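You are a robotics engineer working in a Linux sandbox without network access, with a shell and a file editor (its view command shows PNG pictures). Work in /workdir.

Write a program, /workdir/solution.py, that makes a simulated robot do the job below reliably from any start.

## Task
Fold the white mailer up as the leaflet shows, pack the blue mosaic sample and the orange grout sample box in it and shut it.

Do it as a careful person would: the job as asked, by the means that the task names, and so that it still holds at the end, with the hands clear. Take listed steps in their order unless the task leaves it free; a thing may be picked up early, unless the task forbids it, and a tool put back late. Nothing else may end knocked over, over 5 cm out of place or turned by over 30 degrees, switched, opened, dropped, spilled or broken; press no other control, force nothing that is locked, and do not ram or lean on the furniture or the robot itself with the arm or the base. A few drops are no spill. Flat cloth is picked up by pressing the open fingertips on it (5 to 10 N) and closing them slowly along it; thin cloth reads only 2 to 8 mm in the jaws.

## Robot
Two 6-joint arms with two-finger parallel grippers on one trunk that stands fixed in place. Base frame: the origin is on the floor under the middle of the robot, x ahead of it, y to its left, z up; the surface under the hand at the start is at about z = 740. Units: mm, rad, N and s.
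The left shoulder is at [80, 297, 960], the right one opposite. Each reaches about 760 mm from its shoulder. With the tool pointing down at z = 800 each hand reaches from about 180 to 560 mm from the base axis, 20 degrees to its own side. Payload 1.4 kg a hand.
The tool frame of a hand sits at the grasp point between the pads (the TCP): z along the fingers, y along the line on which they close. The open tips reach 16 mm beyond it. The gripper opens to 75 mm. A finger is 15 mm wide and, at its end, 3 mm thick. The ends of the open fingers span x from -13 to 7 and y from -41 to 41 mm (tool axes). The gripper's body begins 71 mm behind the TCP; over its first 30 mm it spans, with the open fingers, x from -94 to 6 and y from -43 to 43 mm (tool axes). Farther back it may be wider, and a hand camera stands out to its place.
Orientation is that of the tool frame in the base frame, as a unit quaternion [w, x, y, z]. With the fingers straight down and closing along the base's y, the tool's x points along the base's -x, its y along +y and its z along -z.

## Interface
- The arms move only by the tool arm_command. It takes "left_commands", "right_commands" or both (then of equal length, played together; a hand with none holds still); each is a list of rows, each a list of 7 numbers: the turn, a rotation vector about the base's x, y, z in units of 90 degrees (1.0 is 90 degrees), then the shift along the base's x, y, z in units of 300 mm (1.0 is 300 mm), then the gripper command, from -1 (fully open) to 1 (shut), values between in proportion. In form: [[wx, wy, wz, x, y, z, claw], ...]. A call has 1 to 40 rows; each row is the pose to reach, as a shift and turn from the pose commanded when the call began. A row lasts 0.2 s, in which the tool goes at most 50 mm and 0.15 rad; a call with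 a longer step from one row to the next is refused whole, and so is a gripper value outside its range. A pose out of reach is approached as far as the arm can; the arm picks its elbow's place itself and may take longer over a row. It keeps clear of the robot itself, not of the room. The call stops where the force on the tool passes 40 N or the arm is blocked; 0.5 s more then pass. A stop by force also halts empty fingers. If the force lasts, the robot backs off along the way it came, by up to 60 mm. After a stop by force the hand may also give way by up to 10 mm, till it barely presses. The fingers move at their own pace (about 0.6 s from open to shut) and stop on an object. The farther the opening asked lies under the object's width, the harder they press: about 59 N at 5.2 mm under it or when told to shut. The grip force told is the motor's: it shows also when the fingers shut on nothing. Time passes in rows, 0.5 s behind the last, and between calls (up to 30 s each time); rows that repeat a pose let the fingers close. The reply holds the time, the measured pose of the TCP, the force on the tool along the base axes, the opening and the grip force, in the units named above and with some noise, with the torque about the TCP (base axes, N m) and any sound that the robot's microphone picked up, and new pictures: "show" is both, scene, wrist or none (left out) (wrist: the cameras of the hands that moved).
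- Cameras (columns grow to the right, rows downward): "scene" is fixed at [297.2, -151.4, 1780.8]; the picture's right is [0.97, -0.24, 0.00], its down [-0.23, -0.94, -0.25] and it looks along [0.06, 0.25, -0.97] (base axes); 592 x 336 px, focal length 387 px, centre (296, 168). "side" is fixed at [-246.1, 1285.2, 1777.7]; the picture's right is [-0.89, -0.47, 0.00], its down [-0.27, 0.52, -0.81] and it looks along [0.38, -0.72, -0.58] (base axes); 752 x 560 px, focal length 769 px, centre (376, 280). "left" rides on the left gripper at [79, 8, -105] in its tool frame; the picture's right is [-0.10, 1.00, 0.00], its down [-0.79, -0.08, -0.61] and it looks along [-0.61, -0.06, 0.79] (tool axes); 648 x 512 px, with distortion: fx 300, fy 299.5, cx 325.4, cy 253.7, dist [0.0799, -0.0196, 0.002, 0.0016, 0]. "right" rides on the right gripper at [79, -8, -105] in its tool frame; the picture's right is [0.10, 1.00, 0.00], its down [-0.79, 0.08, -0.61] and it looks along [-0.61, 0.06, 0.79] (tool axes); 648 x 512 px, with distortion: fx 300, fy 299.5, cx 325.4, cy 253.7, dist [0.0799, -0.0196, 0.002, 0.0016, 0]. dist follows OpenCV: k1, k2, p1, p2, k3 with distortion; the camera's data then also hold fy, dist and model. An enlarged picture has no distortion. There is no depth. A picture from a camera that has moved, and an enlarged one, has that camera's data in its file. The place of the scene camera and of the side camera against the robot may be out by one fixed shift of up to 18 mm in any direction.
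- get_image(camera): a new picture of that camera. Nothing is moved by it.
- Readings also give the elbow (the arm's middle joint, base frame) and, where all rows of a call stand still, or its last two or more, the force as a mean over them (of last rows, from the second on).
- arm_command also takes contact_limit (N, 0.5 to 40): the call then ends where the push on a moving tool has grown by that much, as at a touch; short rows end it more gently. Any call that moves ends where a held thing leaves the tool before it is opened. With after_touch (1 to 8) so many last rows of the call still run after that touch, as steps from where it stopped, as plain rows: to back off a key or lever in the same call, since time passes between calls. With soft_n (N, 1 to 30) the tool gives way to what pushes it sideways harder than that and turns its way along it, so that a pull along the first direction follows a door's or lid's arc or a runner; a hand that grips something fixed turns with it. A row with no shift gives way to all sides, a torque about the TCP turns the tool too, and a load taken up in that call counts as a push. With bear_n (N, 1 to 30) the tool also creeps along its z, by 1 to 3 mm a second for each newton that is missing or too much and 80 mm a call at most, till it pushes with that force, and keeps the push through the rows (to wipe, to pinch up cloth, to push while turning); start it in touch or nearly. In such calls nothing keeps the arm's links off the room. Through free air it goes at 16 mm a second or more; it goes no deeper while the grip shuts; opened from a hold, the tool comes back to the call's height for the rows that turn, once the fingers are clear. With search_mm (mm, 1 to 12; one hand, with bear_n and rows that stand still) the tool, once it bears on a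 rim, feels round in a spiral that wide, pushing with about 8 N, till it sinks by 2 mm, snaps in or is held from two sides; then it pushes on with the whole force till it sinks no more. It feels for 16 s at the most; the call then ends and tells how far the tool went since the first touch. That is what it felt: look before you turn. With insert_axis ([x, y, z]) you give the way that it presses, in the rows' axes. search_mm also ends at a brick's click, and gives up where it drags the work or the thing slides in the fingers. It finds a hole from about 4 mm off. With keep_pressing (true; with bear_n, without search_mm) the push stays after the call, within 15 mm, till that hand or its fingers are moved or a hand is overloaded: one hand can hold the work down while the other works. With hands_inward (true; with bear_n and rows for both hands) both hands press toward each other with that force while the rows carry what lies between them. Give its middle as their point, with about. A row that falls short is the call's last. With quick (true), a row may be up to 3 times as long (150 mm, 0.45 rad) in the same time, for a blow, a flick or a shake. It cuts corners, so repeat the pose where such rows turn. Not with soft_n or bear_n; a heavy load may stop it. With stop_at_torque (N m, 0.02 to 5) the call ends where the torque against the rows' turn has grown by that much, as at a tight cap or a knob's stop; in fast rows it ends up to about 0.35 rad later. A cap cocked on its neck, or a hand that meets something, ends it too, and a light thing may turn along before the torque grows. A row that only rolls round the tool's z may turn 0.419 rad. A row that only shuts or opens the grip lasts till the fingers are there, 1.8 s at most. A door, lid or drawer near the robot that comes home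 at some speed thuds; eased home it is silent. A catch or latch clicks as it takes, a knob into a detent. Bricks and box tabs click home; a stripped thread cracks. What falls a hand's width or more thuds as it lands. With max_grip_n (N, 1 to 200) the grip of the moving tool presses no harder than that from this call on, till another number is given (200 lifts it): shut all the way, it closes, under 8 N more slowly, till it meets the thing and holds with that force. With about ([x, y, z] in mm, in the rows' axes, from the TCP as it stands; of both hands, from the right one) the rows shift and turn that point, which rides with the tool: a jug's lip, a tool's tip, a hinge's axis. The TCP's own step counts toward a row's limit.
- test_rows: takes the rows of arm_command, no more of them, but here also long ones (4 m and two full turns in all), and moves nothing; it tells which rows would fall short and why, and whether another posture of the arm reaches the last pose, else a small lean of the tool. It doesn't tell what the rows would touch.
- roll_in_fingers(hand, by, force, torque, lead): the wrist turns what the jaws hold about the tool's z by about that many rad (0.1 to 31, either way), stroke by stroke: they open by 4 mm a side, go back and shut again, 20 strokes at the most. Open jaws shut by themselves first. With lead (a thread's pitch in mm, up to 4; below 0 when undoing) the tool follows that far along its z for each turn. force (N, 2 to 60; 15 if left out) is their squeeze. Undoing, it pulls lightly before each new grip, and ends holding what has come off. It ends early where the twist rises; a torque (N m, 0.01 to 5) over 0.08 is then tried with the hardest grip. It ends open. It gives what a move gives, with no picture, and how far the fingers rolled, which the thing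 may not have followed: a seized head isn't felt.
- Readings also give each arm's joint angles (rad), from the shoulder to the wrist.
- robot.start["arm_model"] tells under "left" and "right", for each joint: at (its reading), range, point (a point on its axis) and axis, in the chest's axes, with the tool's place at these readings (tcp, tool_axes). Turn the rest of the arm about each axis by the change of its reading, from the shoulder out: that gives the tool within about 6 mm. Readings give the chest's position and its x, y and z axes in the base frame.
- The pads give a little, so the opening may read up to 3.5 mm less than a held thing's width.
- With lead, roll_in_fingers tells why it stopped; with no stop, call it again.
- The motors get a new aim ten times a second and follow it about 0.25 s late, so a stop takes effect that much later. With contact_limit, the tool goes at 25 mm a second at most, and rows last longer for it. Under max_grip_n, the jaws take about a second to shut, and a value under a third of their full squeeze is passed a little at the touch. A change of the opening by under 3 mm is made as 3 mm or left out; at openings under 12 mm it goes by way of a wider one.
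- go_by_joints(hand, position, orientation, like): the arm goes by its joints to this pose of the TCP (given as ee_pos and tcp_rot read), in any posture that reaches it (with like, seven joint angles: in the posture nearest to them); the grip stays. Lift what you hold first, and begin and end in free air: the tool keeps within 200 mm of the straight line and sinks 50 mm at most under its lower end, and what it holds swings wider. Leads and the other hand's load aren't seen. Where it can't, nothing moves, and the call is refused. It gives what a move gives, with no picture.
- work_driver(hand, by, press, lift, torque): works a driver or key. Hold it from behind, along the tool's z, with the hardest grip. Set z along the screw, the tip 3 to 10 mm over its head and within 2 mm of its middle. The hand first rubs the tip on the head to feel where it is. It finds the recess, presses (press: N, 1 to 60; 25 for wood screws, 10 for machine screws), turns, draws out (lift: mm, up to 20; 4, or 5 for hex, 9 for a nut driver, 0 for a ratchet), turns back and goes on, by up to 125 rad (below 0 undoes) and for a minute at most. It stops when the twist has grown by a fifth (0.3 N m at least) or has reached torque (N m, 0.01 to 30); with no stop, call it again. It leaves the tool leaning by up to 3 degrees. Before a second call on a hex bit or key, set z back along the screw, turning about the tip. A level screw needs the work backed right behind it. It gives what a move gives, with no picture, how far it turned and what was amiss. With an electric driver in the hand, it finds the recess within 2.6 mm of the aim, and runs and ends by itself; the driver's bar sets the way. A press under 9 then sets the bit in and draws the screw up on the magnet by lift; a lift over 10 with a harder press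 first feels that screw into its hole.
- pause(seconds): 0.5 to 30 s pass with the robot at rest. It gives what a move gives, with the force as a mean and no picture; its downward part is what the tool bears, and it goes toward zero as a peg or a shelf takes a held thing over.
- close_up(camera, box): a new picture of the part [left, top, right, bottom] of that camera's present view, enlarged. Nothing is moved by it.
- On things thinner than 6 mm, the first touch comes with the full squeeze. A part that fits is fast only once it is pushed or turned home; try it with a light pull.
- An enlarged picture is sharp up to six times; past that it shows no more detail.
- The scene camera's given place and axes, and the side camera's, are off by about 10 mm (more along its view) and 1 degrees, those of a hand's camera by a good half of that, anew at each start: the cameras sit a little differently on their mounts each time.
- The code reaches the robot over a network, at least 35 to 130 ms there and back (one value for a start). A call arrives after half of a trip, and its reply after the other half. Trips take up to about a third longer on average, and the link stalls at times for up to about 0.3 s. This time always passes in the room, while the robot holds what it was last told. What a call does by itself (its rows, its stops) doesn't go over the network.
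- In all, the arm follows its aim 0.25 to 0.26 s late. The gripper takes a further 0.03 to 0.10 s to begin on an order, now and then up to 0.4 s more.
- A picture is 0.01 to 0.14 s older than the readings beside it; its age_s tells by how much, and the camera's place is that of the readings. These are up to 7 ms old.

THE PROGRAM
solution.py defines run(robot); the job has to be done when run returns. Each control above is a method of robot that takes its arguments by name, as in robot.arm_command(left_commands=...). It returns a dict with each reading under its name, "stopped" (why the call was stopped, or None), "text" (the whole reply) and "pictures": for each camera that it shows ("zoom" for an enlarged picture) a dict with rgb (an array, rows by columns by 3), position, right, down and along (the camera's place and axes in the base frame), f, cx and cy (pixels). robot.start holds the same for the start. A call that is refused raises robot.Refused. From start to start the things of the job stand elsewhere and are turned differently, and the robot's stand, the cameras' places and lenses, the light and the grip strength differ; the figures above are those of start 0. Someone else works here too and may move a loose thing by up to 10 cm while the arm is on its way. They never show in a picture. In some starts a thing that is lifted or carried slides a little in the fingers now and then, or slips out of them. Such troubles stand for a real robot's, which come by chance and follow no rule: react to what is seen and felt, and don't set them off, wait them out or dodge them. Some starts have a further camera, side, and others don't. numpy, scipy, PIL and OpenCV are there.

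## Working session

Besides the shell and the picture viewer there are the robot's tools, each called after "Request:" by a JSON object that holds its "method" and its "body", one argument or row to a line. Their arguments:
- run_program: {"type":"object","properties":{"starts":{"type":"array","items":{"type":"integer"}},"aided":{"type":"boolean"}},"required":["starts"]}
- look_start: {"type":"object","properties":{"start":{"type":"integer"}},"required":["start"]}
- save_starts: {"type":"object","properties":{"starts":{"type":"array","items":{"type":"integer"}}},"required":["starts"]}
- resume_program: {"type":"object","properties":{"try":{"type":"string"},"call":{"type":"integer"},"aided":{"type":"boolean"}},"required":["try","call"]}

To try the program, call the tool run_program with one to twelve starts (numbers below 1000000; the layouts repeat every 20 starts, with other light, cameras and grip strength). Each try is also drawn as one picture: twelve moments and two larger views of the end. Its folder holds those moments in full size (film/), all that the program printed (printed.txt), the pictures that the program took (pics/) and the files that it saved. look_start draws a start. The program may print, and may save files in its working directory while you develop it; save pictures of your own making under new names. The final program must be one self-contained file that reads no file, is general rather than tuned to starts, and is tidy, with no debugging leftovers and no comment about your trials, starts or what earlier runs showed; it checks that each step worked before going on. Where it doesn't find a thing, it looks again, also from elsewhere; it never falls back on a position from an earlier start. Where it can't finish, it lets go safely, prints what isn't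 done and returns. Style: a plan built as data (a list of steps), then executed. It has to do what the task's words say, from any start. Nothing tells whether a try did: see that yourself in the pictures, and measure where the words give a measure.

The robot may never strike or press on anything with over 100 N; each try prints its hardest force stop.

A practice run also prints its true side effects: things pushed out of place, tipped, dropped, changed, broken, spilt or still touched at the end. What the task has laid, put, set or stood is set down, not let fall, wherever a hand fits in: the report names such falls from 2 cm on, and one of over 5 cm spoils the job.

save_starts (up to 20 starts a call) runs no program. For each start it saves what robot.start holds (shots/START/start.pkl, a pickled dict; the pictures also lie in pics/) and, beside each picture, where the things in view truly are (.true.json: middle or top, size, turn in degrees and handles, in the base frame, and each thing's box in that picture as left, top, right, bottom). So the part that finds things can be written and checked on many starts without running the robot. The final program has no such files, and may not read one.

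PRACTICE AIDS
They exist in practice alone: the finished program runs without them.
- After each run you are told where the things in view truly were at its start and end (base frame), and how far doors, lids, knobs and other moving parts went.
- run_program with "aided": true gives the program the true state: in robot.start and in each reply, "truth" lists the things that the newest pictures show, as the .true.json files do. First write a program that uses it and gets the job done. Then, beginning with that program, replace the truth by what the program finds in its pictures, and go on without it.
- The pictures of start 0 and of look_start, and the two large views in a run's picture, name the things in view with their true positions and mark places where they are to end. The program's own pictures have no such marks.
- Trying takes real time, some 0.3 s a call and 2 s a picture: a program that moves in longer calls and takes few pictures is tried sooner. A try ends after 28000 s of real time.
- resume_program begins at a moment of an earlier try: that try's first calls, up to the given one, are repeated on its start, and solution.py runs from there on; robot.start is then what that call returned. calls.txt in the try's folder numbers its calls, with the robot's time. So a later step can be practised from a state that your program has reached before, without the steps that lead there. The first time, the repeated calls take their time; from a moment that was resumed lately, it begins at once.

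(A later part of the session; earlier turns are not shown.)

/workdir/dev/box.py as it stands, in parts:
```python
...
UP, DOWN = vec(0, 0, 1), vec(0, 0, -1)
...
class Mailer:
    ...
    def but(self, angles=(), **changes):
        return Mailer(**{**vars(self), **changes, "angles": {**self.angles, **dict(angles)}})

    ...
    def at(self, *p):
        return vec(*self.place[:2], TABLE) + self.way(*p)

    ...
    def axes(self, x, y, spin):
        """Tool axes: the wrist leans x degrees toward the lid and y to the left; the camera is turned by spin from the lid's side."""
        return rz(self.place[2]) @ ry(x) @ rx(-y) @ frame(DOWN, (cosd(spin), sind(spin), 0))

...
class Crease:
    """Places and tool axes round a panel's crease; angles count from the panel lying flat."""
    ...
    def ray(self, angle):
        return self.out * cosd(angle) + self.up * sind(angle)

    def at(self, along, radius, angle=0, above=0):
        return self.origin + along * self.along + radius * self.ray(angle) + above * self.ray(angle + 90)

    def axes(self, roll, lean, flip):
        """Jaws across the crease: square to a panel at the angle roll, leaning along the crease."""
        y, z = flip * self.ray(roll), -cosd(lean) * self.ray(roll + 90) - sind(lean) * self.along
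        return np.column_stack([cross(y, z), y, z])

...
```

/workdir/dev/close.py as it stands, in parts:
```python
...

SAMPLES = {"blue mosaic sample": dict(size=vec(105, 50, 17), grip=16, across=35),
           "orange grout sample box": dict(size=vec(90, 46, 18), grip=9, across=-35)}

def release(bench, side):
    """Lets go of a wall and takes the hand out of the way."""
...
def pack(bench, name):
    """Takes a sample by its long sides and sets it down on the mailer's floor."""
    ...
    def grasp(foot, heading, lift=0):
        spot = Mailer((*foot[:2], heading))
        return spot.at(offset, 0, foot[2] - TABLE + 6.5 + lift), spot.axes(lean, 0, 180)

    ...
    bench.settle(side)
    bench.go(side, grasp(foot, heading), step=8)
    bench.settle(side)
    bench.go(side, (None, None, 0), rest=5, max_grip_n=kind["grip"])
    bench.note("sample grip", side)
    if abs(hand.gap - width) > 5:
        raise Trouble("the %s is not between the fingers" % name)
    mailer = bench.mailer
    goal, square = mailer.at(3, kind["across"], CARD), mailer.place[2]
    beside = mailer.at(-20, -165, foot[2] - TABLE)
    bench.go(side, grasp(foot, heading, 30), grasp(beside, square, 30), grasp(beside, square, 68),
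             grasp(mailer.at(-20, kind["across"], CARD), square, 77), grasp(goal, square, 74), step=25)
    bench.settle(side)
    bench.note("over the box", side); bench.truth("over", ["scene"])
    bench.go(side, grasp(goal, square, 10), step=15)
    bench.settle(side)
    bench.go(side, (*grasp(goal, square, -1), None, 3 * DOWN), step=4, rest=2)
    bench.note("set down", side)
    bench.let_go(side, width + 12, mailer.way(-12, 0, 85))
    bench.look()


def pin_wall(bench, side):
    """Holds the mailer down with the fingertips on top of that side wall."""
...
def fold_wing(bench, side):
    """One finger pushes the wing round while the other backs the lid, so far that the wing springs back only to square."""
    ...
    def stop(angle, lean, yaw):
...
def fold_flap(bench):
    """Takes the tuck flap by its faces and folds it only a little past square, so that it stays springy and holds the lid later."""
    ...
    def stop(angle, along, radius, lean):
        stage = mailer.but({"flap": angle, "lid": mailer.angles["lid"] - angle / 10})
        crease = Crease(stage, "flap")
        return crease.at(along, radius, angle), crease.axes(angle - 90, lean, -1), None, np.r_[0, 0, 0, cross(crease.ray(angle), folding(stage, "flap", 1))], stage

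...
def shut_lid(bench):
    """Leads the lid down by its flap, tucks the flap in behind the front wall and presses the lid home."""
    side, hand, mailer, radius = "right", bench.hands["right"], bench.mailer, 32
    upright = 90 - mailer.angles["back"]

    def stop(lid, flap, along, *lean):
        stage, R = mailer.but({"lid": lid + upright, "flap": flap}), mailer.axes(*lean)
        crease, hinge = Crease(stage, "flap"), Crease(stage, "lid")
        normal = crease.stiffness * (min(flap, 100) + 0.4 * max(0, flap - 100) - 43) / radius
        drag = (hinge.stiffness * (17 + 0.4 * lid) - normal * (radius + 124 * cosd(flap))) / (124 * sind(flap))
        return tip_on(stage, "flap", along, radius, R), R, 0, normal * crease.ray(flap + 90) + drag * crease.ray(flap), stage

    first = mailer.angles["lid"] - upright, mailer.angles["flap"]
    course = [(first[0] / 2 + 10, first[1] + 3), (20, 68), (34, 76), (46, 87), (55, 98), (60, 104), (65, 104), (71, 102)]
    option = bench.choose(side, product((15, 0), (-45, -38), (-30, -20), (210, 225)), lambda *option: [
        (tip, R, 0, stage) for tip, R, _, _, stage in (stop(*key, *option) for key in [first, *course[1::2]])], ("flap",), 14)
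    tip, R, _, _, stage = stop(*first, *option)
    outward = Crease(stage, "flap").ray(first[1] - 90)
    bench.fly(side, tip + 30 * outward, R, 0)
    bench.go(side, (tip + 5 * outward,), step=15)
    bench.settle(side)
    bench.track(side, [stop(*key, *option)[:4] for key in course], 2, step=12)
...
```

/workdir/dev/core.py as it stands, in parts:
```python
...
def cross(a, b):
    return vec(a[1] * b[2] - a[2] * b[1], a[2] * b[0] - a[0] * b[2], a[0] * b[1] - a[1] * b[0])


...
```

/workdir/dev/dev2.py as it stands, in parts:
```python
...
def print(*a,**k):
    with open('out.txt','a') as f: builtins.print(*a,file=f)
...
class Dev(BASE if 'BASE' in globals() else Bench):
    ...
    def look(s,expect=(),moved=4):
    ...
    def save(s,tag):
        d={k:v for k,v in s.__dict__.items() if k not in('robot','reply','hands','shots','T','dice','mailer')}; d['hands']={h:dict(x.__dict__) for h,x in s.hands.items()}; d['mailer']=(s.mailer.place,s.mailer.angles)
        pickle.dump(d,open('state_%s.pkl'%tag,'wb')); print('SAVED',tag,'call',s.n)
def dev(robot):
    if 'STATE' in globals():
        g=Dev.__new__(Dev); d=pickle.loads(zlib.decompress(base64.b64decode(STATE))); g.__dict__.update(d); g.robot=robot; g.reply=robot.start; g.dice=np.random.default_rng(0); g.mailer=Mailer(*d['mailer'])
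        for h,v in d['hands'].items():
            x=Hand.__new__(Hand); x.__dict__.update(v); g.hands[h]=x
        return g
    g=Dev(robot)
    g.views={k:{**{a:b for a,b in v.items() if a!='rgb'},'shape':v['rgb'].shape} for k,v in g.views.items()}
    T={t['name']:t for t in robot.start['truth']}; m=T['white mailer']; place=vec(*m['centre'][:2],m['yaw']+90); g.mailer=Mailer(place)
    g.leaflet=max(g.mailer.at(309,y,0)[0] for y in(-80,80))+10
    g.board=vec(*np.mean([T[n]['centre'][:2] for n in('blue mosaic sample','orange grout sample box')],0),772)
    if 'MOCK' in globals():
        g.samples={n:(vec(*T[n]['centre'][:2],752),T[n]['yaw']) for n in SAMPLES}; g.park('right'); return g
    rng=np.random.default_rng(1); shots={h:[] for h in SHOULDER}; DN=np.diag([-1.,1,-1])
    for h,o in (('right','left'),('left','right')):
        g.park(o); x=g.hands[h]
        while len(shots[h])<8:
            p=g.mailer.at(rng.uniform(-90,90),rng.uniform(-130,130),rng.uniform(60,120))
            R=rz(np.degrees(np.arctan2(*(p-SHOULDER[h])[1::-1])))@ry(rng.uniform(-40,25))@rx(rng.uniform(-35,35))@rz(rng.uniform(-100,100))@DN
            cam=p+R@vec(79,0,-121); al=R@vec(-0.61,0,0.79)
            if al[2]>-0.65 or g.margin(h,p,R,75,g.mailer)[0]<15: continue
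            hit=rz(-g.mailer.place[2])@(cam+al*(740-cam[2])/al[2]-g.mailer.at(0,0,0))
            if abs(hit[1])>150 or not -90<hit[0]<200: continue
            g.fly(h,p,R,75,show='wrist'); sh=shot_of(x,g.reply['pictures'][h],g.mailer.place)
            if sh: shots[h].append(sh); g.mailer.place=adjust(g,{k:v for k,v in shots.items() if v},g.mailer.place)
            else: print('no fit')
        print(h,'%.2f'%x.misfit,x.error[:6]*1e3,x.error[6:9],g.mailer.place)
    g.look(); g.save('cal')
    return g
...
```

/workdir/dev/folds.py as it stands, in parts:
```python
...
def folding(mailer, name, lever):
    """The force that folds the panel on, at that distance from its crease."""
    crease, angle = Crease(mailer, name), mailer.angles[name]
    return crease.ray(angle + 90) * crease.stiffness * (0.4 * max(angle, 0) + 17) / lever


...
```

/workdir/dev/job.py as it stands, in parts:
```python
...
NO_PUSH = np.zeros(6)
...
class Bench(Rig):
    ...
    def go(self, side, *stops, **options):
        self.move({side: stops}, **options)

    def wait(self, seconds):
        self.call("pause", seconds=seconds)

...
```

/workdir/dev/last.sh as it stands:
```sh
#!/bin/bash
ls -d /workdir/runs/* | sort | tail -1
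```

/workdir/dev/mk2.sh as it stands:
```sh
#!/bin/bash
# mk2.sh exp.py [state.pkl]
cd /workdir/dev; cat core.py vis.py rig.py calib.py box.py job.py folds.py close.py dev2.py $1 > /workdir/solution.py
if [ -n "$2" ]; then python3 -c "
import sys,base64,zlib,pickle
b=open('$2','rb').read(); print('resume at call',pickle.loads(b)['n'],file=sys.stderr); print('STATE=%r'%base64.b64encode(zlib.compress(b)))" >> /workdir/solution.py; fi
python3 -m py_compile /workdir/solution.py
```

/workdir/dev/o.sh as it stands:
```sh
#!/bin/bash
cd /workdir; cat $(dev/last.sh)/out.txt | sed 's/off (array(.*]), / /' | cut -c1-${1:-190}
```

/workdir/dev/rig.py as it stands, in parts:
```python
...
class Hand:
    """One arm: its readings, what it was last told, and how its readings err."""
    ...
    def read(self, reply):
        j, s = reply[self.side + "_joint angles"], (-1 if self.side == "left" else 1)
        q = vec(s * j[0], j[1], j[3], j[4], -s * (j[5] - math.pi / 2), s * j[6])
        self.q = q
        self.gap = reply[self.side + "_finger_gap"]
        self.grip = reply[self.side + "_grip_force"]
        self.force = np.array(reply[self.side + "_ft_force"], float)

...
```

```bash
cd /workdir; cat dev/calib.py dev/pl.py dev/dry2.py; ls runs/066_start3; dev/o.sh | tail -30; ls start0/pics
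```

```text
# ---------------------------------------------------------------- the flat blank as a calibration target

OUTLINE = [
    [(-126.7, 11), (-126.7, 100)], [(-124.5, 100), (-122.5, 135)], [(-122, 135), (-110, 159.5), (-70, 159.5)],
    [(-65.5, 160), (-65.5, 166.5)], [(-61.7, 168), (-58.2, 233.6), (-46, 233.6)], [(-21, 233.6), (21, 233.6)],
    [(46, 233.6), (58.2, 233.6), (61.7, 168)], [(65.5, 166.5), (65.5, 160)],
    [(70, 159.6), (110.2, 159.6), (122.5, 135)], [(123, 135), (125, 100)],
    [(131, 97.5), (135.2, 109.5), (147.5, 122.6), (165.8, 136.3), (183, 146), (227.5, 146), (245, 92)],
    [(254, 87.5), (290, 87.5)], [(309.5, 67), (309.5, 0)],
    [(46.8, 99), (20.5, 99), (20.5, 94.6), (46.8, 94.6), (46.8, 99)],
    [(-20.5, 99), (-46.8, 99), (-46.8, 94.6), (-20.5, 94.6), (-20.5, 99)]]
APEXES = np.array([[5.5, -38.7, -0.5], [5.5, 38.7, -0.5]])


def outline_points():
    points, normals = [], []
    for line in OUTLINE:
        for a, b in zip(np.array(line, float), np.array(line[1:], float)):
            length = np.linalg.norm(b - a)
            t = (b - a) / length
            for s in np.arange(1.5, length - 1.2, 3):
                for m in (1, -1):
                    points.append([a[0] + s * t[0], m * (a[1] + s * t[1]), 3])
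                    normals.append([-t[1], m * t[0], 0])
    return np.array(points), np.array(normals)


def fit_blank(pic, p, C, reaches=(34, 24, 14, 8, 4, 3)):
    """Refines a camera's pose (p, C) in the blank's frame; returns it with the count of matched edge points."""
    P, N = outline_points()
    blue = cv2.GaussianBlur(pic["rgb"][..., 2].astype(np.float32), (0, 0), 0.7)
    dark = (cv2.GaussianBlur(pic["rgb"].max(2), (0, 0), 1.5) < 60).astype(np.uint8)
    dark = cv2.dilate(cv2.morphologyEx(dark, cv2.MORPH_OPEN, np.ones((9, 9))), np.ones((11, 11)))
    size = vec(*blue.shape[::-1])
    index = np.arange(len(P))
    for reach in reaches:
        uv = project(pic, (P - p) @ C)
        along = project(pic, (P + np.cross(N, [0, 0, 0.5]) - p) @ C) - uv
        n = along[:, ::-1] * [1, -1] / (np.linalg.norm(along, axis=1)[:, None] + 1e-9)
        n *= np.sign(((project(pic, (P + 0.5 * N - p) @ C) - uv) * n).sum(1))[:, None]
        s = np.arange(-reach - 1, reach + 1.01, 0.5)
        line = uv[:, None] + s[None, :, None] * n[:, None]
        profile = sample(blue, line)
        fall = (profile[:, :-2] - profile[:, 2:]) * (1 - sample(dark, line, 0)[:, 1:-1])
        k = np.clip(np.argmax(fall * (1 - 0.5 * (s[1:-1] / reach) ** 2), 1), 1, fall.shape[1] - 2)
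        a, b, c = fall[index, k - 1], fall[index, k], fall[index, k + 1]
        found = uv + n * (s[1:-1][k] + 0.5 * np.clip(0.5 * (a - c) / np.minimum(a - 2 * b + c, -1e-3), -1, 1))[:, None]
        seen = ((P - p) @ C[:, 2] > 30) & (uv > 4).all(1) & (uv < size - 4).all(1) & (b > 6)

        def miss(x):
            return ((project(pic, (P - p - x[:3]) @ rot(x[3:] / 200) @ C) - found) * n).sum(1)

        for _ in range(4):
            r = miss(np.zeros(6))
            J = np.column_stack([(miss(e) - r) / 1e-3 for e in np.eye(6) * 1e-3])
            w = seen / (1 + (r / max(0.5, reach / 6)) ** 2) ** 2
            information = J.T @ (J * w[:, None])
            x = -np.linalg.solve(information + 0.01 * np.eye(6), J.T @ (w * r))
            p, C = p + x[:3], rot(x[3:] / 200) @ C
    good = seen & (np.abs(r) < 1.2)
    return p, C, information, good.sum(), good.sum() / max(seen.sum(), 1)


def find_apexes(pics):
    """Pixels of the two open fingertips, from pictures with changing backgrounds."""
    steady = np.percentile([pic["rgb"][..., 2] for pic in pics], 85, axis=0).astype(np.float32)
    out = []
    for a, b in ((170, 328), (328, 490)):
        part = steady[150:300, a:b]
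        level = (np.percentile(part[-25:], 5) + np.median(part[:30])) / 2
        big = cv2.resize(part, None, fx=8, fy=8, interpolation=cv2.INTER_CUBIC)
        _, labels, stats, _ = cv2.connectedComponentsWithStats((big < level).astype(np.uint8))
        v, u = np.nonzero(labels == 1 + np.argmax(stats[1:, 4]))
        out.append((a + (u[v < v.min() + 8].mean() + 0.5) / 8, 150 + v.min() / 8))
    return np.array(out)


def adjust(rig, shots, place):
    """Fits both arms' errors and the blank's place (x, y, heading) to the shots."""
    sides, n = list(shots), len(ERROR_PRIOR)
    apexes = {s: find_apexes([shot["pic"] for shot in shots[s]]) for s in sides if len(shots[s]) >= 3}

    def misfit(x, side):
        hand, error = rig.hands[side], ERROR_PRIOR + x[:n] * ERROR_SIGMA
        origin, B = vec(place[0] + x[n], place[1] + x[n + 1], TABLE), rz(place[2] + x[n + 2] / 4)
        lens_p, lens_C = hand.lens(error)
        out = [x[:n]]
        for shot in shots[side]:
            tip, R = hand.model(shot["q"], shot["lean"], error)
            E = B.T @ R @ lens_C @ shot["C"].T
            out.append(shot["weight"] @ vec(*(B.T @ (tip + R @ lens_p - origin) - shot["p"]), 200 * E[2, 1], 200 * E[0, 2], 200 * E[1, 0]))
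        if side in apexes:
            out.append(3 * (project(shots[side][0]["pic"], (APEXES - lens_p) @ lens_C) - apexes[side]).ravel())
        return np.concatenate(out)

    x = np.concatenate([(rig.hands[s].error - ERROR_PRIOR) / ERROR_SIGMA for s in sides] + [np.zeros(3)])
    for _ in range(4):
        H, g = np.diag([0.0] * (len(x) - 3) + [0.003] * 3), np.zeros(len(x))
        for k, s in enumerate(sides):
            own = np.r_[k * n:k * n + n, len(x) - 3:len(x)]
            r = misfit(x[own], s)
            J = np.column_stack([(misfit(x[own] + e, s) - r) / 1e-3 for e in np.eye(n + 3) * 1e-3])
            w = np.ones(len(r))
            w[n:] = 1 / np.sqrt(1 + (r[n:] / 2) ** 2)
            H[np.ix_(own, own)] += J.T @ (J * w[:, None])
            g[own] += J.T @ (w * r)
        x -= np.linalg.solve(H, g)
    for k, s in enumerate(sides):
        rig.hands[s].error = ERROR_PRIOR + x[k * n:k * n + n] * ERROR_SIGMA
        rig.hands[s].misfit = np.sqrt(np.mean(misfit(np.r_[x[k * n:k * n + n], x[-3:]], s)[n:] ** 2))
    return place + x[-3:] * [1, 1, 0.25]


def shot_of(hand, pic, place):
    origin, B = vec(place[0], place[1], TABLE), rz(place[2])
    p, C = hand.camera()
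    p, C, information, count, share = fit_blank(pic, B.T @ (p - origin), B.T @ C)
    if count < 100 or share < 0.6:
        return None
    spread = np.linalg.inv(information + 1e-4 * np.eye(6)) * 2 + np.diag([0.6] * 3 + [0.4] * 3) ** 2
    return dict(pic=pic, q=hand.q.copy(), lean=hand.lean(), p=p, C=C, weight=np.linalg.cholesky(np.linalg.inv(spread)).T)
# offline planning on the current code: exec(open('pl.py').read())
exec(''.join(open('/workdir/dev/'+f).read() for f in('core.py','vis.py','rig.py','calib.py','box.py','job.py','folds.py','close.py','draw.py')))
import pickle
np.set_printoptions(precision=1,suppress=True,linewidth=200)
class _F: start=pickle.load(open('/workdir/shots/3/start.pkl','rb'))
g=Bench(_F); g.leaflet=640
def bal(side,tip,R,jaws):
    q=g.hands[side].posture(tip,R); return g.balls(side,q,jaws) if slack(q)>=0 else None
def worst(side,poses,touch=(),other=None,floor=-1e9):
    w=(1e9,'')
    for p in poses:
        w=min(w,g.margin(side,*p,touch,other))
        if w[0]<floor: break
    return round(float(w[0]),1),w[1]
def pic(m,arms,az=150,el=28,text='',**k):
    return draw(m,{s:(g.hands[s].posture(t,R),j) for s,(t,R,j) in arms.items()},az,el,text=text,**k)
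sh=lambda n:n.replace('left ','l ').replace('right ','r ')[:10]
def best(side,opts,poses,touch,other=None):
    b=(-999,'',None)
    for o in opts:
        r=worst(side,poses(*o),touch,other,b[0])
        if r[0]>b[0]: b=(*r,o)
    return b
E4=lambda e,sides=('left','right'):{a+' '+b+' ear':e for a in sides for b in('front','back')}
# dry run of solution.py on an ideal robot. dry2.py [-v] [-d] [layout numbers]  (-d draws /tmp/m.png at each note)
import sys,os,importlib.util,numpy as np,time,pickle,json,glob
D='/tmp/dry%d'%os.getpid(); os.makedirs(D,exist_ok=True); os.chdir(D)
sp=importlib.util.spec_from_file_location('solution','/workdir/solution.py'); S=importlib.util.module_from_spec(sp); sp.loader.exec_module(S); S.MOCK=True
exec(open('/workdir/dev/draw.py').read(),S.__dict__)
class Fake:
    start={}
    def __getattr__(s,n): return lambda **k: {'text':'','stopped':None,'pictures':{}}
class Any(float):
    __lt__=__gt__=__le__=__ge__=lambda s,o: s.ok
def send(g,aims,**o):
    g.n+=1; n=max(map(len,aims.values())); last={s:h.aim for s,h in g.hands.items()}; wp=wh=99; g.secs=getattr(g,'secs',0)+.6
    for k in range(n):
        nxt={s:(aims[s][min(k,len(aims[s])-1)][0] if s in aims else last[s]) for s in last}
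        g.secs+=.2*max(S.rows_between(s,last[s],nxt[s]) for s in aims)
        m=1+int(max(np.abs(nxt[s]-last[s]).max() for s in last)/0.08)
        for t in np.arange(1,m+1)/m:
            B={s:S.arm_balls(s,last[s]+t*(nxt[s]-last[s]),g.hands[s].gap) for s in last}; a,b=B.values()
            wp=min(wp,min((S.block_distance(B[s][:,:3],(-100,-450,795),(160,450,860))-B[s][:,3]).min() for s in aims))
            wh=min(wh,(S.cdist(a[:,:3],b[:,:3])-a[:,None,3]-b[None,:,3]).min())
        last=nxt
    if wp<15 or wh<12: S.print('!! call',g.n,'platform %.0f hands %.0f'%(wp,wh))
    for s,a in aims.items():
        h=g.hands[s]; h.aim,h.jaws=a[-1]; h.gap=max(h.jaws,0); h.q=h.posture(*h.goal); h.aim=h.q.copy(); h.grip=12
        if h.jaws<=0:
            who=[f.function for f in __import__('inspect').stack(0)]; h.gap=next((v for k,v in S.MOCKGAP.items() if k in who),0); h.grip=50
S.Dev.clicks=property(lambda s:2*s.n,lambda s,v:0)
def touch(g,side,way,far,*a,**k):
    h=g.hands[side]; g.move({side:[(h.goal[0]+way*min(far,6),None)]}); return True
S.Rig.send=send; S.Rig.touch=touch
if not hasattr(S,'MOCKGAP'): S.MOCKGAP={}
S.MOCKGAP={'raise_wall':55,'take_wall':2.5,'slide':2.5,'pin':2.5,'hold_back':2.5,'roll_side':9,'pack':48,'fold_flap':2.5,'shift':9,'hold_side':9,'bend_back_wall':2.5,**S.MOCKGAP}
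ims=[]; note=S.Dev.note
def note2(g,tag,side):
    if '-v' in sys.argv: note(g,tag,side)
    if '-d' in sys.argv: ims.append(S.draw(g.mailer,{s:(h.q,h.gap) for s,h in g.hands.items()},*getattr(S,'VIEW',(150,28)),size=380,text=tag))
S.Dev.note=note2
for n in [int(a) for a in sys.argv[1:] if a[0]!='-'] or [3]:
    if os.path.exists('out.txt'): os.remove('out.txt')
    F=Fake(); F.start=pickle.load(open(f'/workdir/shots/{n}/start.pkl','rb'))
    F.start['truth']=[t for f in glob.glob(f'/workdir/shots/{n}/pics/*.true.json') for t in json.load(open(f))['things']]
    if hasattr(S,'STATE'): sys.modules['solution']=S
    t=time.time(); S.run(F); o=open('out.txt').read() if os.path.exists('out.txt') else ''
    if '-v' in sys.argv: print(o)
    else:
        ch=[l.split() for l in o.split('\n') if l.startswith('   choose')]
        print(n,'%.0fs'%(time.time()-t),' '.join(c[2]+(':'+''.join(c[3:5])[2:9].strip("',(") if int(c[2])<8 else '') for c in ch),[l for l in o.split('\n') if l.startswith('!!') or 'Error' in l or 'Trouble:' in l])
if ims: S.sheet(ims[-20:],5 if len(ims)>8 else 4)
calls.txt
film
film.png
look_430.pkl
look_442.pkl
look_470.pkl
look_494.pkl
look_506.pkl
out.txt
pics
printed.txt
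solution.py
state_j.pkl
state_k.pkl
464    set down r tip [-8.3 30.5  9. ] err [-3.3 -4.5  0.5] rot [-0.7  0.9  0.1] F [ 1.3  0.7 -6.5] gap 49.9 grip 11.7
468 t=0 look box [366.6  98.7  14.2]  741.0, 0) B=89.4 F=89.3 LFE=89.6 LI=91.4 LO=89.6 LT=88.0 RI=98.6 RO=89.6 RT=80.7
     blue mosaic sample [ 0.9 30.6  2.5] -180 0
   choose right 41 ('reach', (np.float64(93.22434177264535),))
480    sample grip r tip [  95.8 -308.2   18.1] err [-0.7 -0.6 -0.4] rot [-0.2 -0.3  0.2] F [0.  0.2 0. ] gap 45.3 grip 15.2
482    over the box r tip [ -4.7 -35.4  83.9] err [ 0.3 -0.4  0.4] rot [-0.   0.   0.1] F [-0.2 -0.3  0.5] gap 45.1 grip 11.8
483 t=0 over box [366.6  98.7  14.2]  741.0, 0) B=89.4 F=89.3 LFE=89.6 LI=91.4 LO=89.6 LT=88.0 RI=98.6 RO=89.6 RT=80.7
488    set down r tip [ -8.1 -36.3  10.1] err [-3.1 -1.3  1.6] rot [-0.2  0.6  0.2] F [ 1.2  0.7 -7.2] gap 45.1 grip 12.2
492 t=0 look box [366.6  98.7  14.2]  741.0, 0) B=89.4 F=89.4 LFE=89.6 LI=91.4 LO=89.6 LT=88.0 RI=98.6 RO=89.6 RT=80.7
     blue mosaic sample [ 0.9 30.6  2.5] -180 0
     orange grout sample box [ -1.3 -36.7   3. ] -180 0
SAVED k call 494
   choose right 15 ('reach', (-66, 36, -78))
497    flap grip r tip [ 65.2 -66.  225.3] err [-1.4 -0.   0.8] rot [-0.2 -0.2  0.1] F [-0.3 -1.   0.8] gap 1.9 grip 59.4
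498    flap r tip [ 46.2 -62.9 188.5] err [-5.5  3.1  1.7] rot [ 0.3 -0.6  1.1] F [1.8 1.2 1. ] gap 1.9 grip 58.8
499 t=0 flap box [394.4 108.3  15.2]  741.0, 0) B=90.1 Fl=84.3 F=89.4 LI=91.4 LT=88.0 L=5.4 RFE=89.6 RI=98.6 RO=89.6 RT=80.7
504 t=0 look box [396.4 106.4  14.2]  741.0, 0) B=90.6 Fl=41.8 F=89.4 LT=88.0 RFE=89.6 RI=98.6 RO=89.6 RT=80.7
     blue mosaic sample [-3.  31.5  2.5] -180 0
     orange grout sample box [ -4.4 -37.    3. ] -180 0
Traceback (most recent call last):
  File "solution.py", line 1445, in run
    try: exp(g)
         ~~~^^^
  File "solution.py", line 1453, in exp
    fold_flap(g); g.save('l')
    ~~~~~~~~~^^^
  File "solution.py", line 1310, in fold_flap
    raise Trouble("the flap does not stay folded")
<run_path>.Trouble: the flap does not stay folded

000_left.json
000_left.png
000_right.json
000_right.png
000_scene.json
000_scene.png
000_side.json
000_side.png
```

View /workdir/runs/066_start3/film.png

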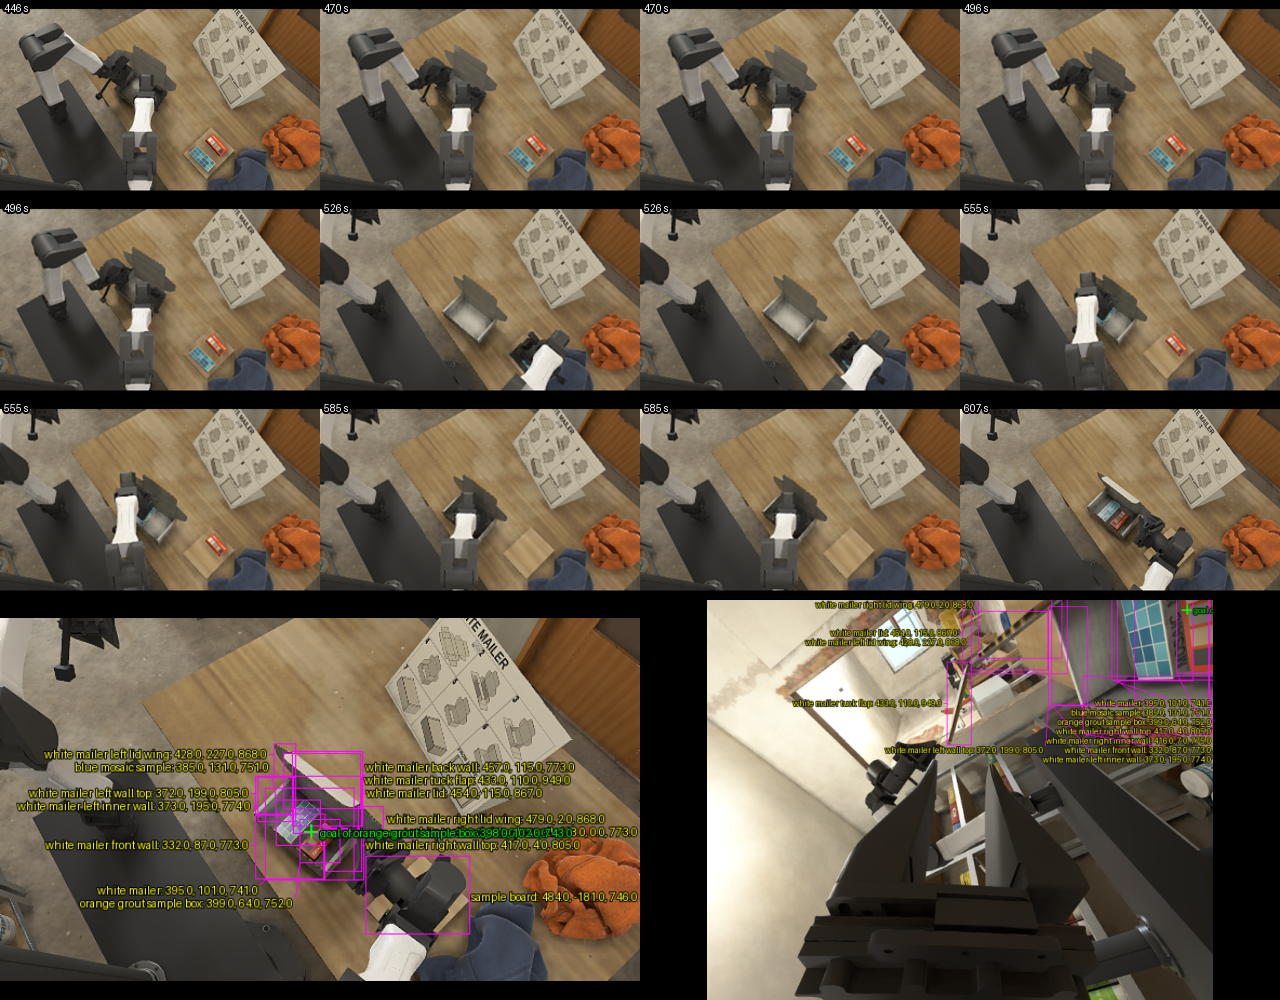

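```bash
cd /workdir/dev
python3 - <<'E'
s=open('close.py').read()
s=s.replace('''stage = mailer.but({"flap": angle, "lid": mailer.angles["lid"] - angle / 10})
        crease = Crease(stage, "flap")
        return crease.at(along, radius, angle), crease.axes(angle - 90, lean, -1), None, np.r_[0, 0, 0, cross(crease.ray(angle), folding(stage, "flap", 1))], stage''',
'''stage = mailer.but({"flap": angle, "lid": mailer.angles["lid"] - angle / 20})
        crease = Crease(stage, "flap")
        twist = cross(crease.ray(angle), folding(stage, "flap", 1))
        return crease.at(along, radius, angle), crease.axes(angle - 90, lean, -1), None, np.r_[-crease.up * np.linalg.norm(twist) / 124, twist], stage''')
s=s.replace("(55, 98), (60, 104), (65, 104), (71, 102)]","(54, 101), (59, 110), (64, 110), (70, 106)]")
s=s.replace('"right", bench.hands["right"], bench.mailer, 32','"right", bench.hands["right"], bench.mailer, 35')
open('close.py','w').write(s)
E
cat > x1.py <<'E'
def exp(g):
    pin_wall(g,'right'); g.verbose=True; fold_wing(g,'left'); release(g,'right'); g.save('l')
    pin_wall(g,'left'); fold_flap(g); g.save('m')
    fold_wing(g,'right'); g.save('n')
    shut_lid(g); release(g,'left'); g.look(); g.wait(10); g.look(); g.save('o')
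E
./mk2.sh x1.py ../runs/066_start3/state_k.pkl; python3 dry2.py 3
```

```text
3 1s 38 21 33 7:reach 9 15 []resume at call 494
```

Request:
{"method": "resume_program", "body": {
  "try": "066_start3",
  "call": 494,
  "aided": true
}}

```text
start 3: the program ran to its end; ended at 587 s after 3 calls; force stops 2, the hardest at 252 N; side effects: none; picture: runs/067_start3/film.png
truly, at the start (base frame, mm): white mailer middle [397.0, 145.0, 741.0], turned -91.0 degrees; blue mosaic sample middle [439.0, -185.0, 760.0], turned -83.0 degrees; white mailer inside top [401.0, 145.0, 743.0], turned -91.0 degrees; orange grout sample box middle [528.0, -176.0, 761.0], turned -88.0 degrees; white mailer front wall middle [302.0, 147.0, 741.0], turned to 0.0 degrees (shut 90.0, open 0.0); white mailer left front ear middle [305.0, 275.0, 741.0], turned to -0.0 degrees (shut 90.0, open 0.0); white mailer left outer wall middle [400.0, 280.0, 741.0], turned to 0.0 degrees (shut 90.0, open 0.0); white mailer left wall top middle [400.0, 314.0, 741.0], turned to 0.0 degrees (shut 90.0, open 0.0); white mailer back wall middle [493.0, 143.0, 741.0], turned to -0.0 degrees (shut 90.0, open 0.0); white mailer left back ear middle [494.0, 271.0, 741.0], turned to 0.0 degrees (shut 90.0, open 0.0); white mailer right front ear middle [300.0, 18.0, 741.0], turned to -0.0 degrees (shut 90.0, open 0.0); white mailer left inner wall middle [401.0, 349.0, 741.0], turned to 0.0 degrees (shut 90.0, open 0.0); white mailer right outer wall middle [394.0, 10.0, 741.0], turned to 0.0 degrees (shut 90.0, open 0.0); blue work shorts middle [514.0, -368.0, 772.0], its own corners (two of the hem, then the upper outer ends) [[554.0, -320.0, 741.0], [444.0, -340.0, 741.0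], [427.0, -317.0, 766.0], [557.0, -277.0, 745.0]], the middle of its top edge [429.0, -360.0, 785.0], 20% lying open; white mailer right wall top middle [393.0, -25.0, 741.0], turned to 0.0 degrees (shut 90.0, open 0.0); white mailer right back ear middle [489.0, 14.0, 741.0], turned to 0.0 degrees (shut 90.0, open 0.0)
truly, at the end (base frame, mm): white mailer middle [365.0, 94.0, 741.0], turned -77.0 degrees; blue mosaic sample middle [435.0, -186.0, 760.0], turned -85.0 degrees; white mailer inside top [369.0, 95.0, 743.0], turned -77.0 degrees; orange grout sample box middle [529.0, -176.0, 761.0], turned -88.0 degrees; white mailer right front ear middle [353.0, -11.0, 772.0], turned to 89.6 degrees (shut 90.0, open 0.0); white mailer right outer wall middle [389.0, -7.0, 773.0], turned to 89.6 degrees (shut 90.0, open 0.0); white mailer right inner wall middle [387.0, 0.0, 775.0], turned to 98.6 degrees (shut 90.0, open 0.0); white mailer right wall top middle [388.0, -3.0, 805.0], turned to 80.7 degrees (shut 90.0, open 0.0); white mailer front wall middle [303.0, 80.0, 773.0], turned to 89.3 degrees (shut 90.0, open 0.0); white mailer right back ear middle [423.0, 5.0, 772.0], turned to 89.6 degrees (shut 90.0, open 0.0); sample board middle [484.0, -180.0, 746.0], turned -85.0 degrees; white mailer right lid wing middle [455.0, -4.0, 868.0], turned to 1.2 degrees (shut 90.0, open 0.0); white mailer back wall middle [428.0, 109.0, 773.0], turned to 89.4 degrees (shut 90.0, open 0.0); white mailer lid middle [429.0, 109.0, 867.0], turned to -0.1 degrees (shut 90.0, open 0.0); white mailer left front ear middle [308.0, 184.0, 772.0], turned to 89.6 degrees (shut 90.0, open 0.0); white mailer left inner wall middle [343.0, 188.0, 774.0], turned to 91.4 degrees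 (shut 90.0, open 0.0)
truly, parts that move: white mailer front wall turns from 90 (shut) to 0 (open) degrees: 0 at the start, 0 to 89.3 on the way, 89.3 at the end; white mailer left front ear turns from 90 (shut) to 0 (open) degrees: -0 at the start, -0 to 89.8 on the way, 89.6 at the end; white mailer left outer wall turns from 90 (shut) to 0 (open) degrees: 0 at the start, 0 to 90.3 on the way, 89.6 at the end; white mailer left wall top turns from 90 (shut) to 0 (open) degrees: 0 at the start, 0 to 89.5 on the way, 88 at the end; white mailer back wall turns from 90 (shut) to 0 (open) degrees: -0 at the start, -0 to 89.4 on the way, 89.4 at the end; white mailer left back ear turns from 90 (shut) to 0 (open) degrees: 0 at the start, 0 to 0 on the way, 0 at the end; white mailer right front ear turns from 90 (shut) to 0 (open) degrees: -0 at the start, -0 to 90 on the way, 89.6 at the end; white mailer left inner wall turns from 90 (shut) to 0 (open) degrees: 0 at the start, 0 to 91.5 on the way, 91.4 at the end
```

```bash
cd /workdir; dev/o.sh; cat runs/067_start3/printed.txt | tail; tail -5 runs/067_start3/calls.txt; tail -20 runs/066_start3/calls.txt | cut -c1-200; wc -l runs/06[67]_start3/calls.txt
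```

```text
   choose right 38 ('right wing', (0, -25, 120))
TEXT 497 ['stopped in row 8 (right hand): the force on the tool passed its limit at 252 N (the readings are from after the stop); the commanded pose is now the measured one'] stopped in row 
ve('l')
    ~~~~~~~~^^^^^^^^^^^
  File "solution.py", line 1242, in pin_wall
    bench.settle(side)
    ~~~~~~~~~~~~^^^^^^
  File "solution.py", line 349, in settle
    self.send(aims)
    ~~~~~~~~~^^^^^^
  File "solution.py", line 294, in send
    raise Trouble("the arm was stopped: " + halted)
<run_path>.Trouble: the arm was stopped: stopped in row 8 (right hand): the force on the tool passed its limit at 252 N (the readings are from after the stop); the commanded pose is now the 

493 579.4 s get_image
494 579.5 s get_image
495 583.7 s arm_command
496 584.9 s arm_command
497 587.0 s arm_command
487 583.9 s arm_command
488 585.4 s arm_command
489 586.6 s arm_command
490 588.2 s arm_command
491 588.2 s close_up
492 588.3 s close_up
493 588.4 s get_image
494 588.5 s get_image
495 594.1 s arm_command
496 595.4 s arm_command
497 596.8 s arm_command
498 601.6 s arm_command
499 601.7 s close_up
500 604.1 s arm_command
501 605.2 s arm_command
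502 606.6 s arm_command
503 606.7 s close_up
504 606.8 s close_up
505 606.8 s get_image
506 606.9 s get_image
  506 runs/066_start3/calls.txt
  497 runs/067_start3/calls.txt
 1003 total
```

View /workdir/runs/067_start3/film.png

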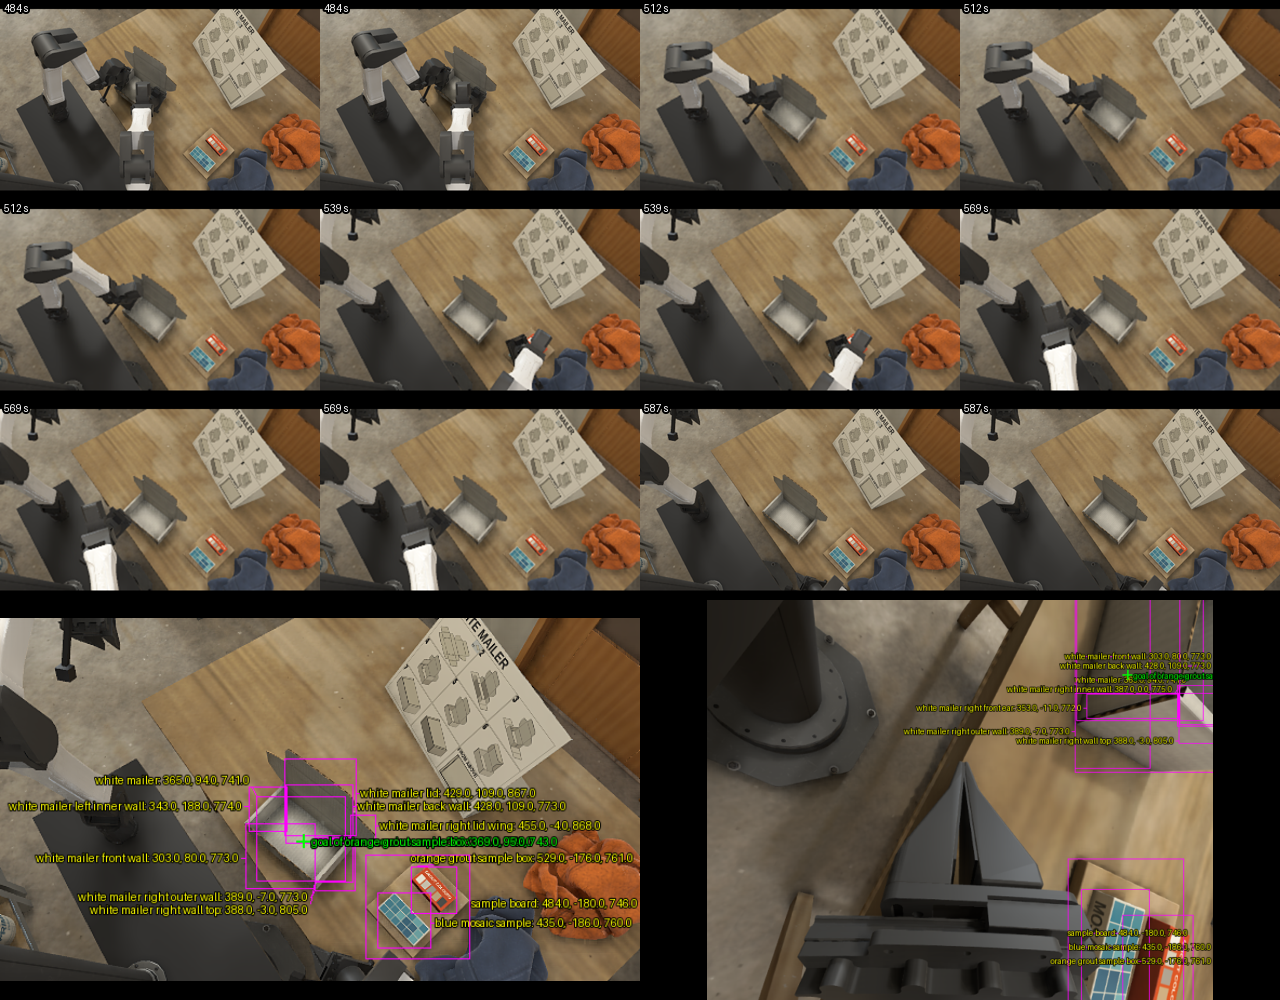

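```bash
cd /workdir; paste runs/066_start3/calls.txt runs/067_start3/calls.txt | awk 'NR>=405 && NR<=494 {d=$2-$6; if ((d-p)^2>0.04) print $0, d-p; p=d}'; grep -n "TEXT" runs/066_start3/out.txt | cut -c1-250; sed -n 1,50p runs/066_start3/out.txt | cut -c1-170
```

```text
455 542.7 s arm_command	455 538.8 s arm_command 3.9
464 552.0 s arm_command	464 547.6 s arm_command 0.5
471 562.0 s arm_command	471 553.3 s arm_command 4.4
480 572.7 s arm_command	480 563.7 s arm_command 0.3
6:TEXT 416 ['heard: click, click'] None [1.1, -0.4, 0.3] [-2.7, -2.3, 15.2]
409 t=0  box [404.7 230.6  17.2] off (array([1.3, 0.2, 0. ]), 742.0, 0) B=86.8 LBE=89.5 LFE=89.5 LI=91.0 LO=89.6 LT=89.5 RBE=89.6 RFE=89.6 RI=100.8 RO=89.7 RT=79.5
411    press 0 r tip [  13.3 -101.5   20.6] err [-2.7 -2.7 -5.9] rot [-0.4  0.6  0.2] F [-0.9 -0.3  0.8] gap 14.7 grip 0.1
412 t=0  box [404.7 230.6  17.2] off (array([1.3, 0.2, 0. ]), 741.0, 0) B=86.8 LBE=89.5 LFE=89.5 LI=91.0 LO=89.6 LT=89.5 RBE=89.5 RFE=89.5 RI=99.9 RO=89.6 RT=79.3
414    press 9 r tip [ 14.8 -99.2  20.6] err [-1.2  0.1  3.1] rot [-0.3 -0.5 -0.1] F [  3.2  -0.1 -10.5] gap 9.1 grip 9.0
415 t=0  box [404.7 230.6  17.2] off (array([1.3, 0.2, 0. ]), 742.0, 0) B=86.9 F=85.3 LBE=89.5 LFE=89.5 LI=91.0 LO=89.6 LT=89.5 RBE=89.7 RFE=89.7 RI=101.4 RO=90.1 RT=78.9
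TEXT 416 ['heard: click, click'] None [1.1, -0.4, 0.3] [-2.7, -2.3, 15.2]
416    press 14 r tip [ 15.3 -98.6  21.4] err [-0.7  0.6  3.9] rot [-0.2 -0.7  0. ] F [  3.3   0.4 -14.9] gap 9.1 grip 9.0
417 t=0  box [404.7 230.6  17.2] off (array([1.3, 0.2, 0. ]), 742.0, 0) B=88.5 F=88.5 LBE=89.6 LFE=89.6 LI=91.0 LO=89.6 LT=89.5 RBE=89.7 RFE=89.7 RI=100.4 RO=90.1 RT=79.9
418    press 19 r tip [ 14.2 -98.8  20. ] err [-1.8 -0.2  2.5] rot [-0.9 -0.   0. ] F [  3.7   0.3 -18.7] gap 9.3 grip 9.6
419 t=0  box [404.7 230.6  17.2] off (array([1.3, 0.2, 0. ]), 742.0, 0) B=88.7 F=88.7 LBE=89.6 LFE=89.6 LI=91.0 LO=89.6 LT=89.5 RBE=90.0 RFE=90.0 RI=99.1 RO=90.4 RT=81.2
420    press 2 r tip [  14.5 -100.2   18.3] err [-1.5 -1.4 -1.7] rot [-0.4  0.4 -0.2] F [ 0.5  0.3 -2.1] gap 9.1 grip 9.0
421 t=0  box [405.7 231.6  17.2] off (array([2.3, 1.2, 0. ]), 741.0, 0) B=88.8 F=88.8 LBE=89.6 LFE=89.6 LI=91.0 LO=89.6 LT=89.5 RBE=89.6 RFE=89.6 RI=98.9 RO=90.0 RT=81.4
425    holds l tip [-4.3 99.6 25.7] err [0. 0. 0.] rot [0. 0. 0.] F [ 0.8 -0.1 -3.1] gap 8.6 grip 58.9
426 t=0 holds box [405.7 230.6  17.2] off (array([ 2.8, -2.4, -0.2]), 742.0, 0) F=89.2 LBE=89.6 LFE=89.6 LI=91.4 LO=89.6 LT=89.0 RBE=89.6 RFE=89.6 RI=98.6 RO=89.6 RT=80.7
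428 t=0 look box [405.7 230.6  17.2] off (array([ 2.8, -2.4, -0.2]), 742.0, 0) F=89.2 LBE=89.6 LFE=89.6 LI=91.4 LO=89.6 LT=89.0 RBE=89.6 RFE=89.6 RI=98.6 RO=89.6 RT=80.7
434    pinned l tip [ -6.5 102.6  26.1] err [0. 0. 0.] rot [0.3 0.1 0.1] F [ 0.4 -0.5 -3.4] gap 8.6 grip 58.8
440 t=0 look box [366.6  98.7  14.2] off (array([0.4, 1.1, 0.1]), 741.0, 0) LT=88.0
444 t=0  box [366.6  98.7  14.2] off (array([0., 0., 0.]), 741.0, 0) LT=88.0
SAVED j call 444
   choose right 49 ('reach', (np.float64(98.22434177264535),))
454    sample grip r tip [   3.6 -295.6   17.4] err [-4.9  0.9 -0.6] rot [0.  0.5 0.2] F [-0.2 -0.1  0. ] gap 49.9 grip 11.9
458    over the box r tip [-7.9 32.2 77.2] err [-2.9 -2.8 -6.3] rot [-0.5  0.7 -0. ] F [ 0.3 -0.   2.4] gap 49.9 grip 12.5
459 t=0 over box [366.6  98.7  14.2] off (array([0., 0., 0.]), 741.0, 0) B=89.4 F=89.3 LFE=89.6 LI=91.4 LO=89.6 LT=88.0 RI=98.6 RO=89.6 RT=80.7
464    set down r tip [-8.3 30.5  9. ] err [-3.3 -4.5  0.5] rot [-0.7  0.9  0.1] F [ 1.3  0.7 -6.5] gap 49.9 grip 11.7
468 t=0 look box [366.6  98.7  14.2] off (array([0., 0., 0.]), 741.0, 0) B=89.4 F=89.3 LFE=89.6 LI=91.4 LO=89.6 LT=88.0 RI=98.6 RO=89.6 RT=80.7
     blue mosaic sample [ 0.9 30.6  2.5] -180 0
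   choose right 41 ('reach', (np.float64(93.22434177264535),))
480    sample grip r tip [  95.8 -308.2   18.1] err [-0.7 -0.6 -0.4] rot [-0.2 -0.3  0.2] F [0.  0.2 0. ] gap 45.3 grip 15.2
482    over the box r tip [ -4.7 -35.4  83.9] err [ 0.3 -0.4  0.4] rot [-0.   0.   0.1] F [-0.2 -0.3  0.5] gap 45.1 grip 11.8
483 t=0 over box [366.6  98.7  14.2] off (array([0., 0., 0.]), 741.0, 0) B=89.4 F=89.3 LFE=89.6 LI=91.4 LO=89.6 LT=88.0 RI=98.6 RO=89.6 RT=80.7
488    set down r tip [ -8.1 -36.3  10.1] err [-3.1 -1.3  1.6] rot [-0.2  0.6  0.2] F [ 1.2  0.7 -7.2] gap 45.1 grip 12.2
492 t=0 look box [366.6  98.7  14.2] off (array([0., 0., 0.]), 741.0, 0) B=89.4 F=89.4 LFE=89.6 LI=91.4 LO=89.6 LT=88.0 RI=98.6 RO=89.6 RT=80.7
     blue mosaic sample [ 0.9 30.6  2.5] -180 0
     orange grout sample box [ -1.3 -36.7   3. ] -180 0
SAVED k call 494
   choose right 15 ('reach', (-66, 36, -78))
497    flap grip r tip [ 65.2 -66.  225.3] err [-1.4 -0.   0.8] rot [-0.2 -0.2  0.1] F [-0.3 -1.   0.8] gap 1.9 grip 59.4
498    flap r tip [ 46.2 -62.9 188.5] err [-5.5  3.1  1.7] rot [ 0.3 -0.6  1.1] F [1.8 1.2 1. ] gap 1.9 grip 58.8
499 t=0 flap box [394.4 108.3  15.2] off (array([27.8,  9.6,  1. ]), 741.0, 0) B=90.1 Fl=84.3 F=89.4 LI=91.4 LT=88.0 L=5.4 RFE=89.6 RI=98.6 RO=89.6 RT=80.7
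504 t=0 look box [396.4 106.4  14.2] off (array([29.8,  7.6,  0. ]), 741.0, 0) B=90.6 Fl=41.8 F=89.4 LT=88.0 RFE=89.6 RI=98.6 RO=89.6 RT=80.7
     blue mosaic sample [-3.  31.5  2.5] -180 0
     orange grout sample box [ -4.4 -37.    3. ] -180 0
Traceback (most recent call last):
  File "solution.py", line 1445, in run
    try: exp(g)
         ~~~^^^
  File "solution.py", line 1453, in exp
    fold_flap(g); g.save('l')
    ~~~~~~~~~^^^
  File "solution.py", line 1310, in fold_flap
```

```bash
cd /workdir/dev
python3 - <<'E'
s=open('dev2.py').read()
s=s.replace('''            x=Hand.__new__(Hand); x.__dict__.update(v); g.hands[h]=x
''','''            x=Hand.__new__(Hand); x.__dict__.update(v); g.hands[h]=x
        if 'MOCK' not in globals():
            was={h:x.q for h,x in g.hands.items()}; g.wait(0.5)
            off=max(np.abs(x.q-was[h]).max() for h,x in g.hands.items()); print('resume off %.3f'%off); assert off<0.04
''')
open('dev2.py','w').write(s)
s=open('close.py').read()
s=s.replace('grip=16, across=35','grip=30, weight=2.0, across=35').replace('grip=9, across=-35','grip=9, weight=0.5, across=-35')
s=s.replace('''    bench.go(side, grasp(foot, heading, 30), grasp(beside''','''    bench.go(side, (*grasp(foot, heading, 30), None, kind["weight"] * UP), grasp(beside''')
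s=s.replace('''(*grasp(goal, square, -1), None, 3 * DOWN)''','''(*grasp(goal, square, -0.5), None, NO_PUSH)''').replace("mailer.at(3, kind","mailer.at(4, kind")
open('close.py','w').write(s)
E
cat > x1.py <<'E'
def exp(g):
    g.look()
    for n in SAMPLES: pack(g,n)
    g.save('k')
    pin_wall(g,'right'); g.verbose=True; fold_wing(g,'left'); release(g,'right'); g.save('l')
    pin_wall(g,'left'); fold_flap(g); g.save('m')
    fold_wing(g,'right'); g.save('n')
    shut_lid(g); release(g,'left'); g.look(); g.wait(10); g.look(); g.save('o')
E
./mk2.sh x1.py ../runs/066_start3/state_j.pkl; python3 dry2.py 3
```

```text
3 2s 49 41 42 21 38 14 10 15 []resume at call 444
```

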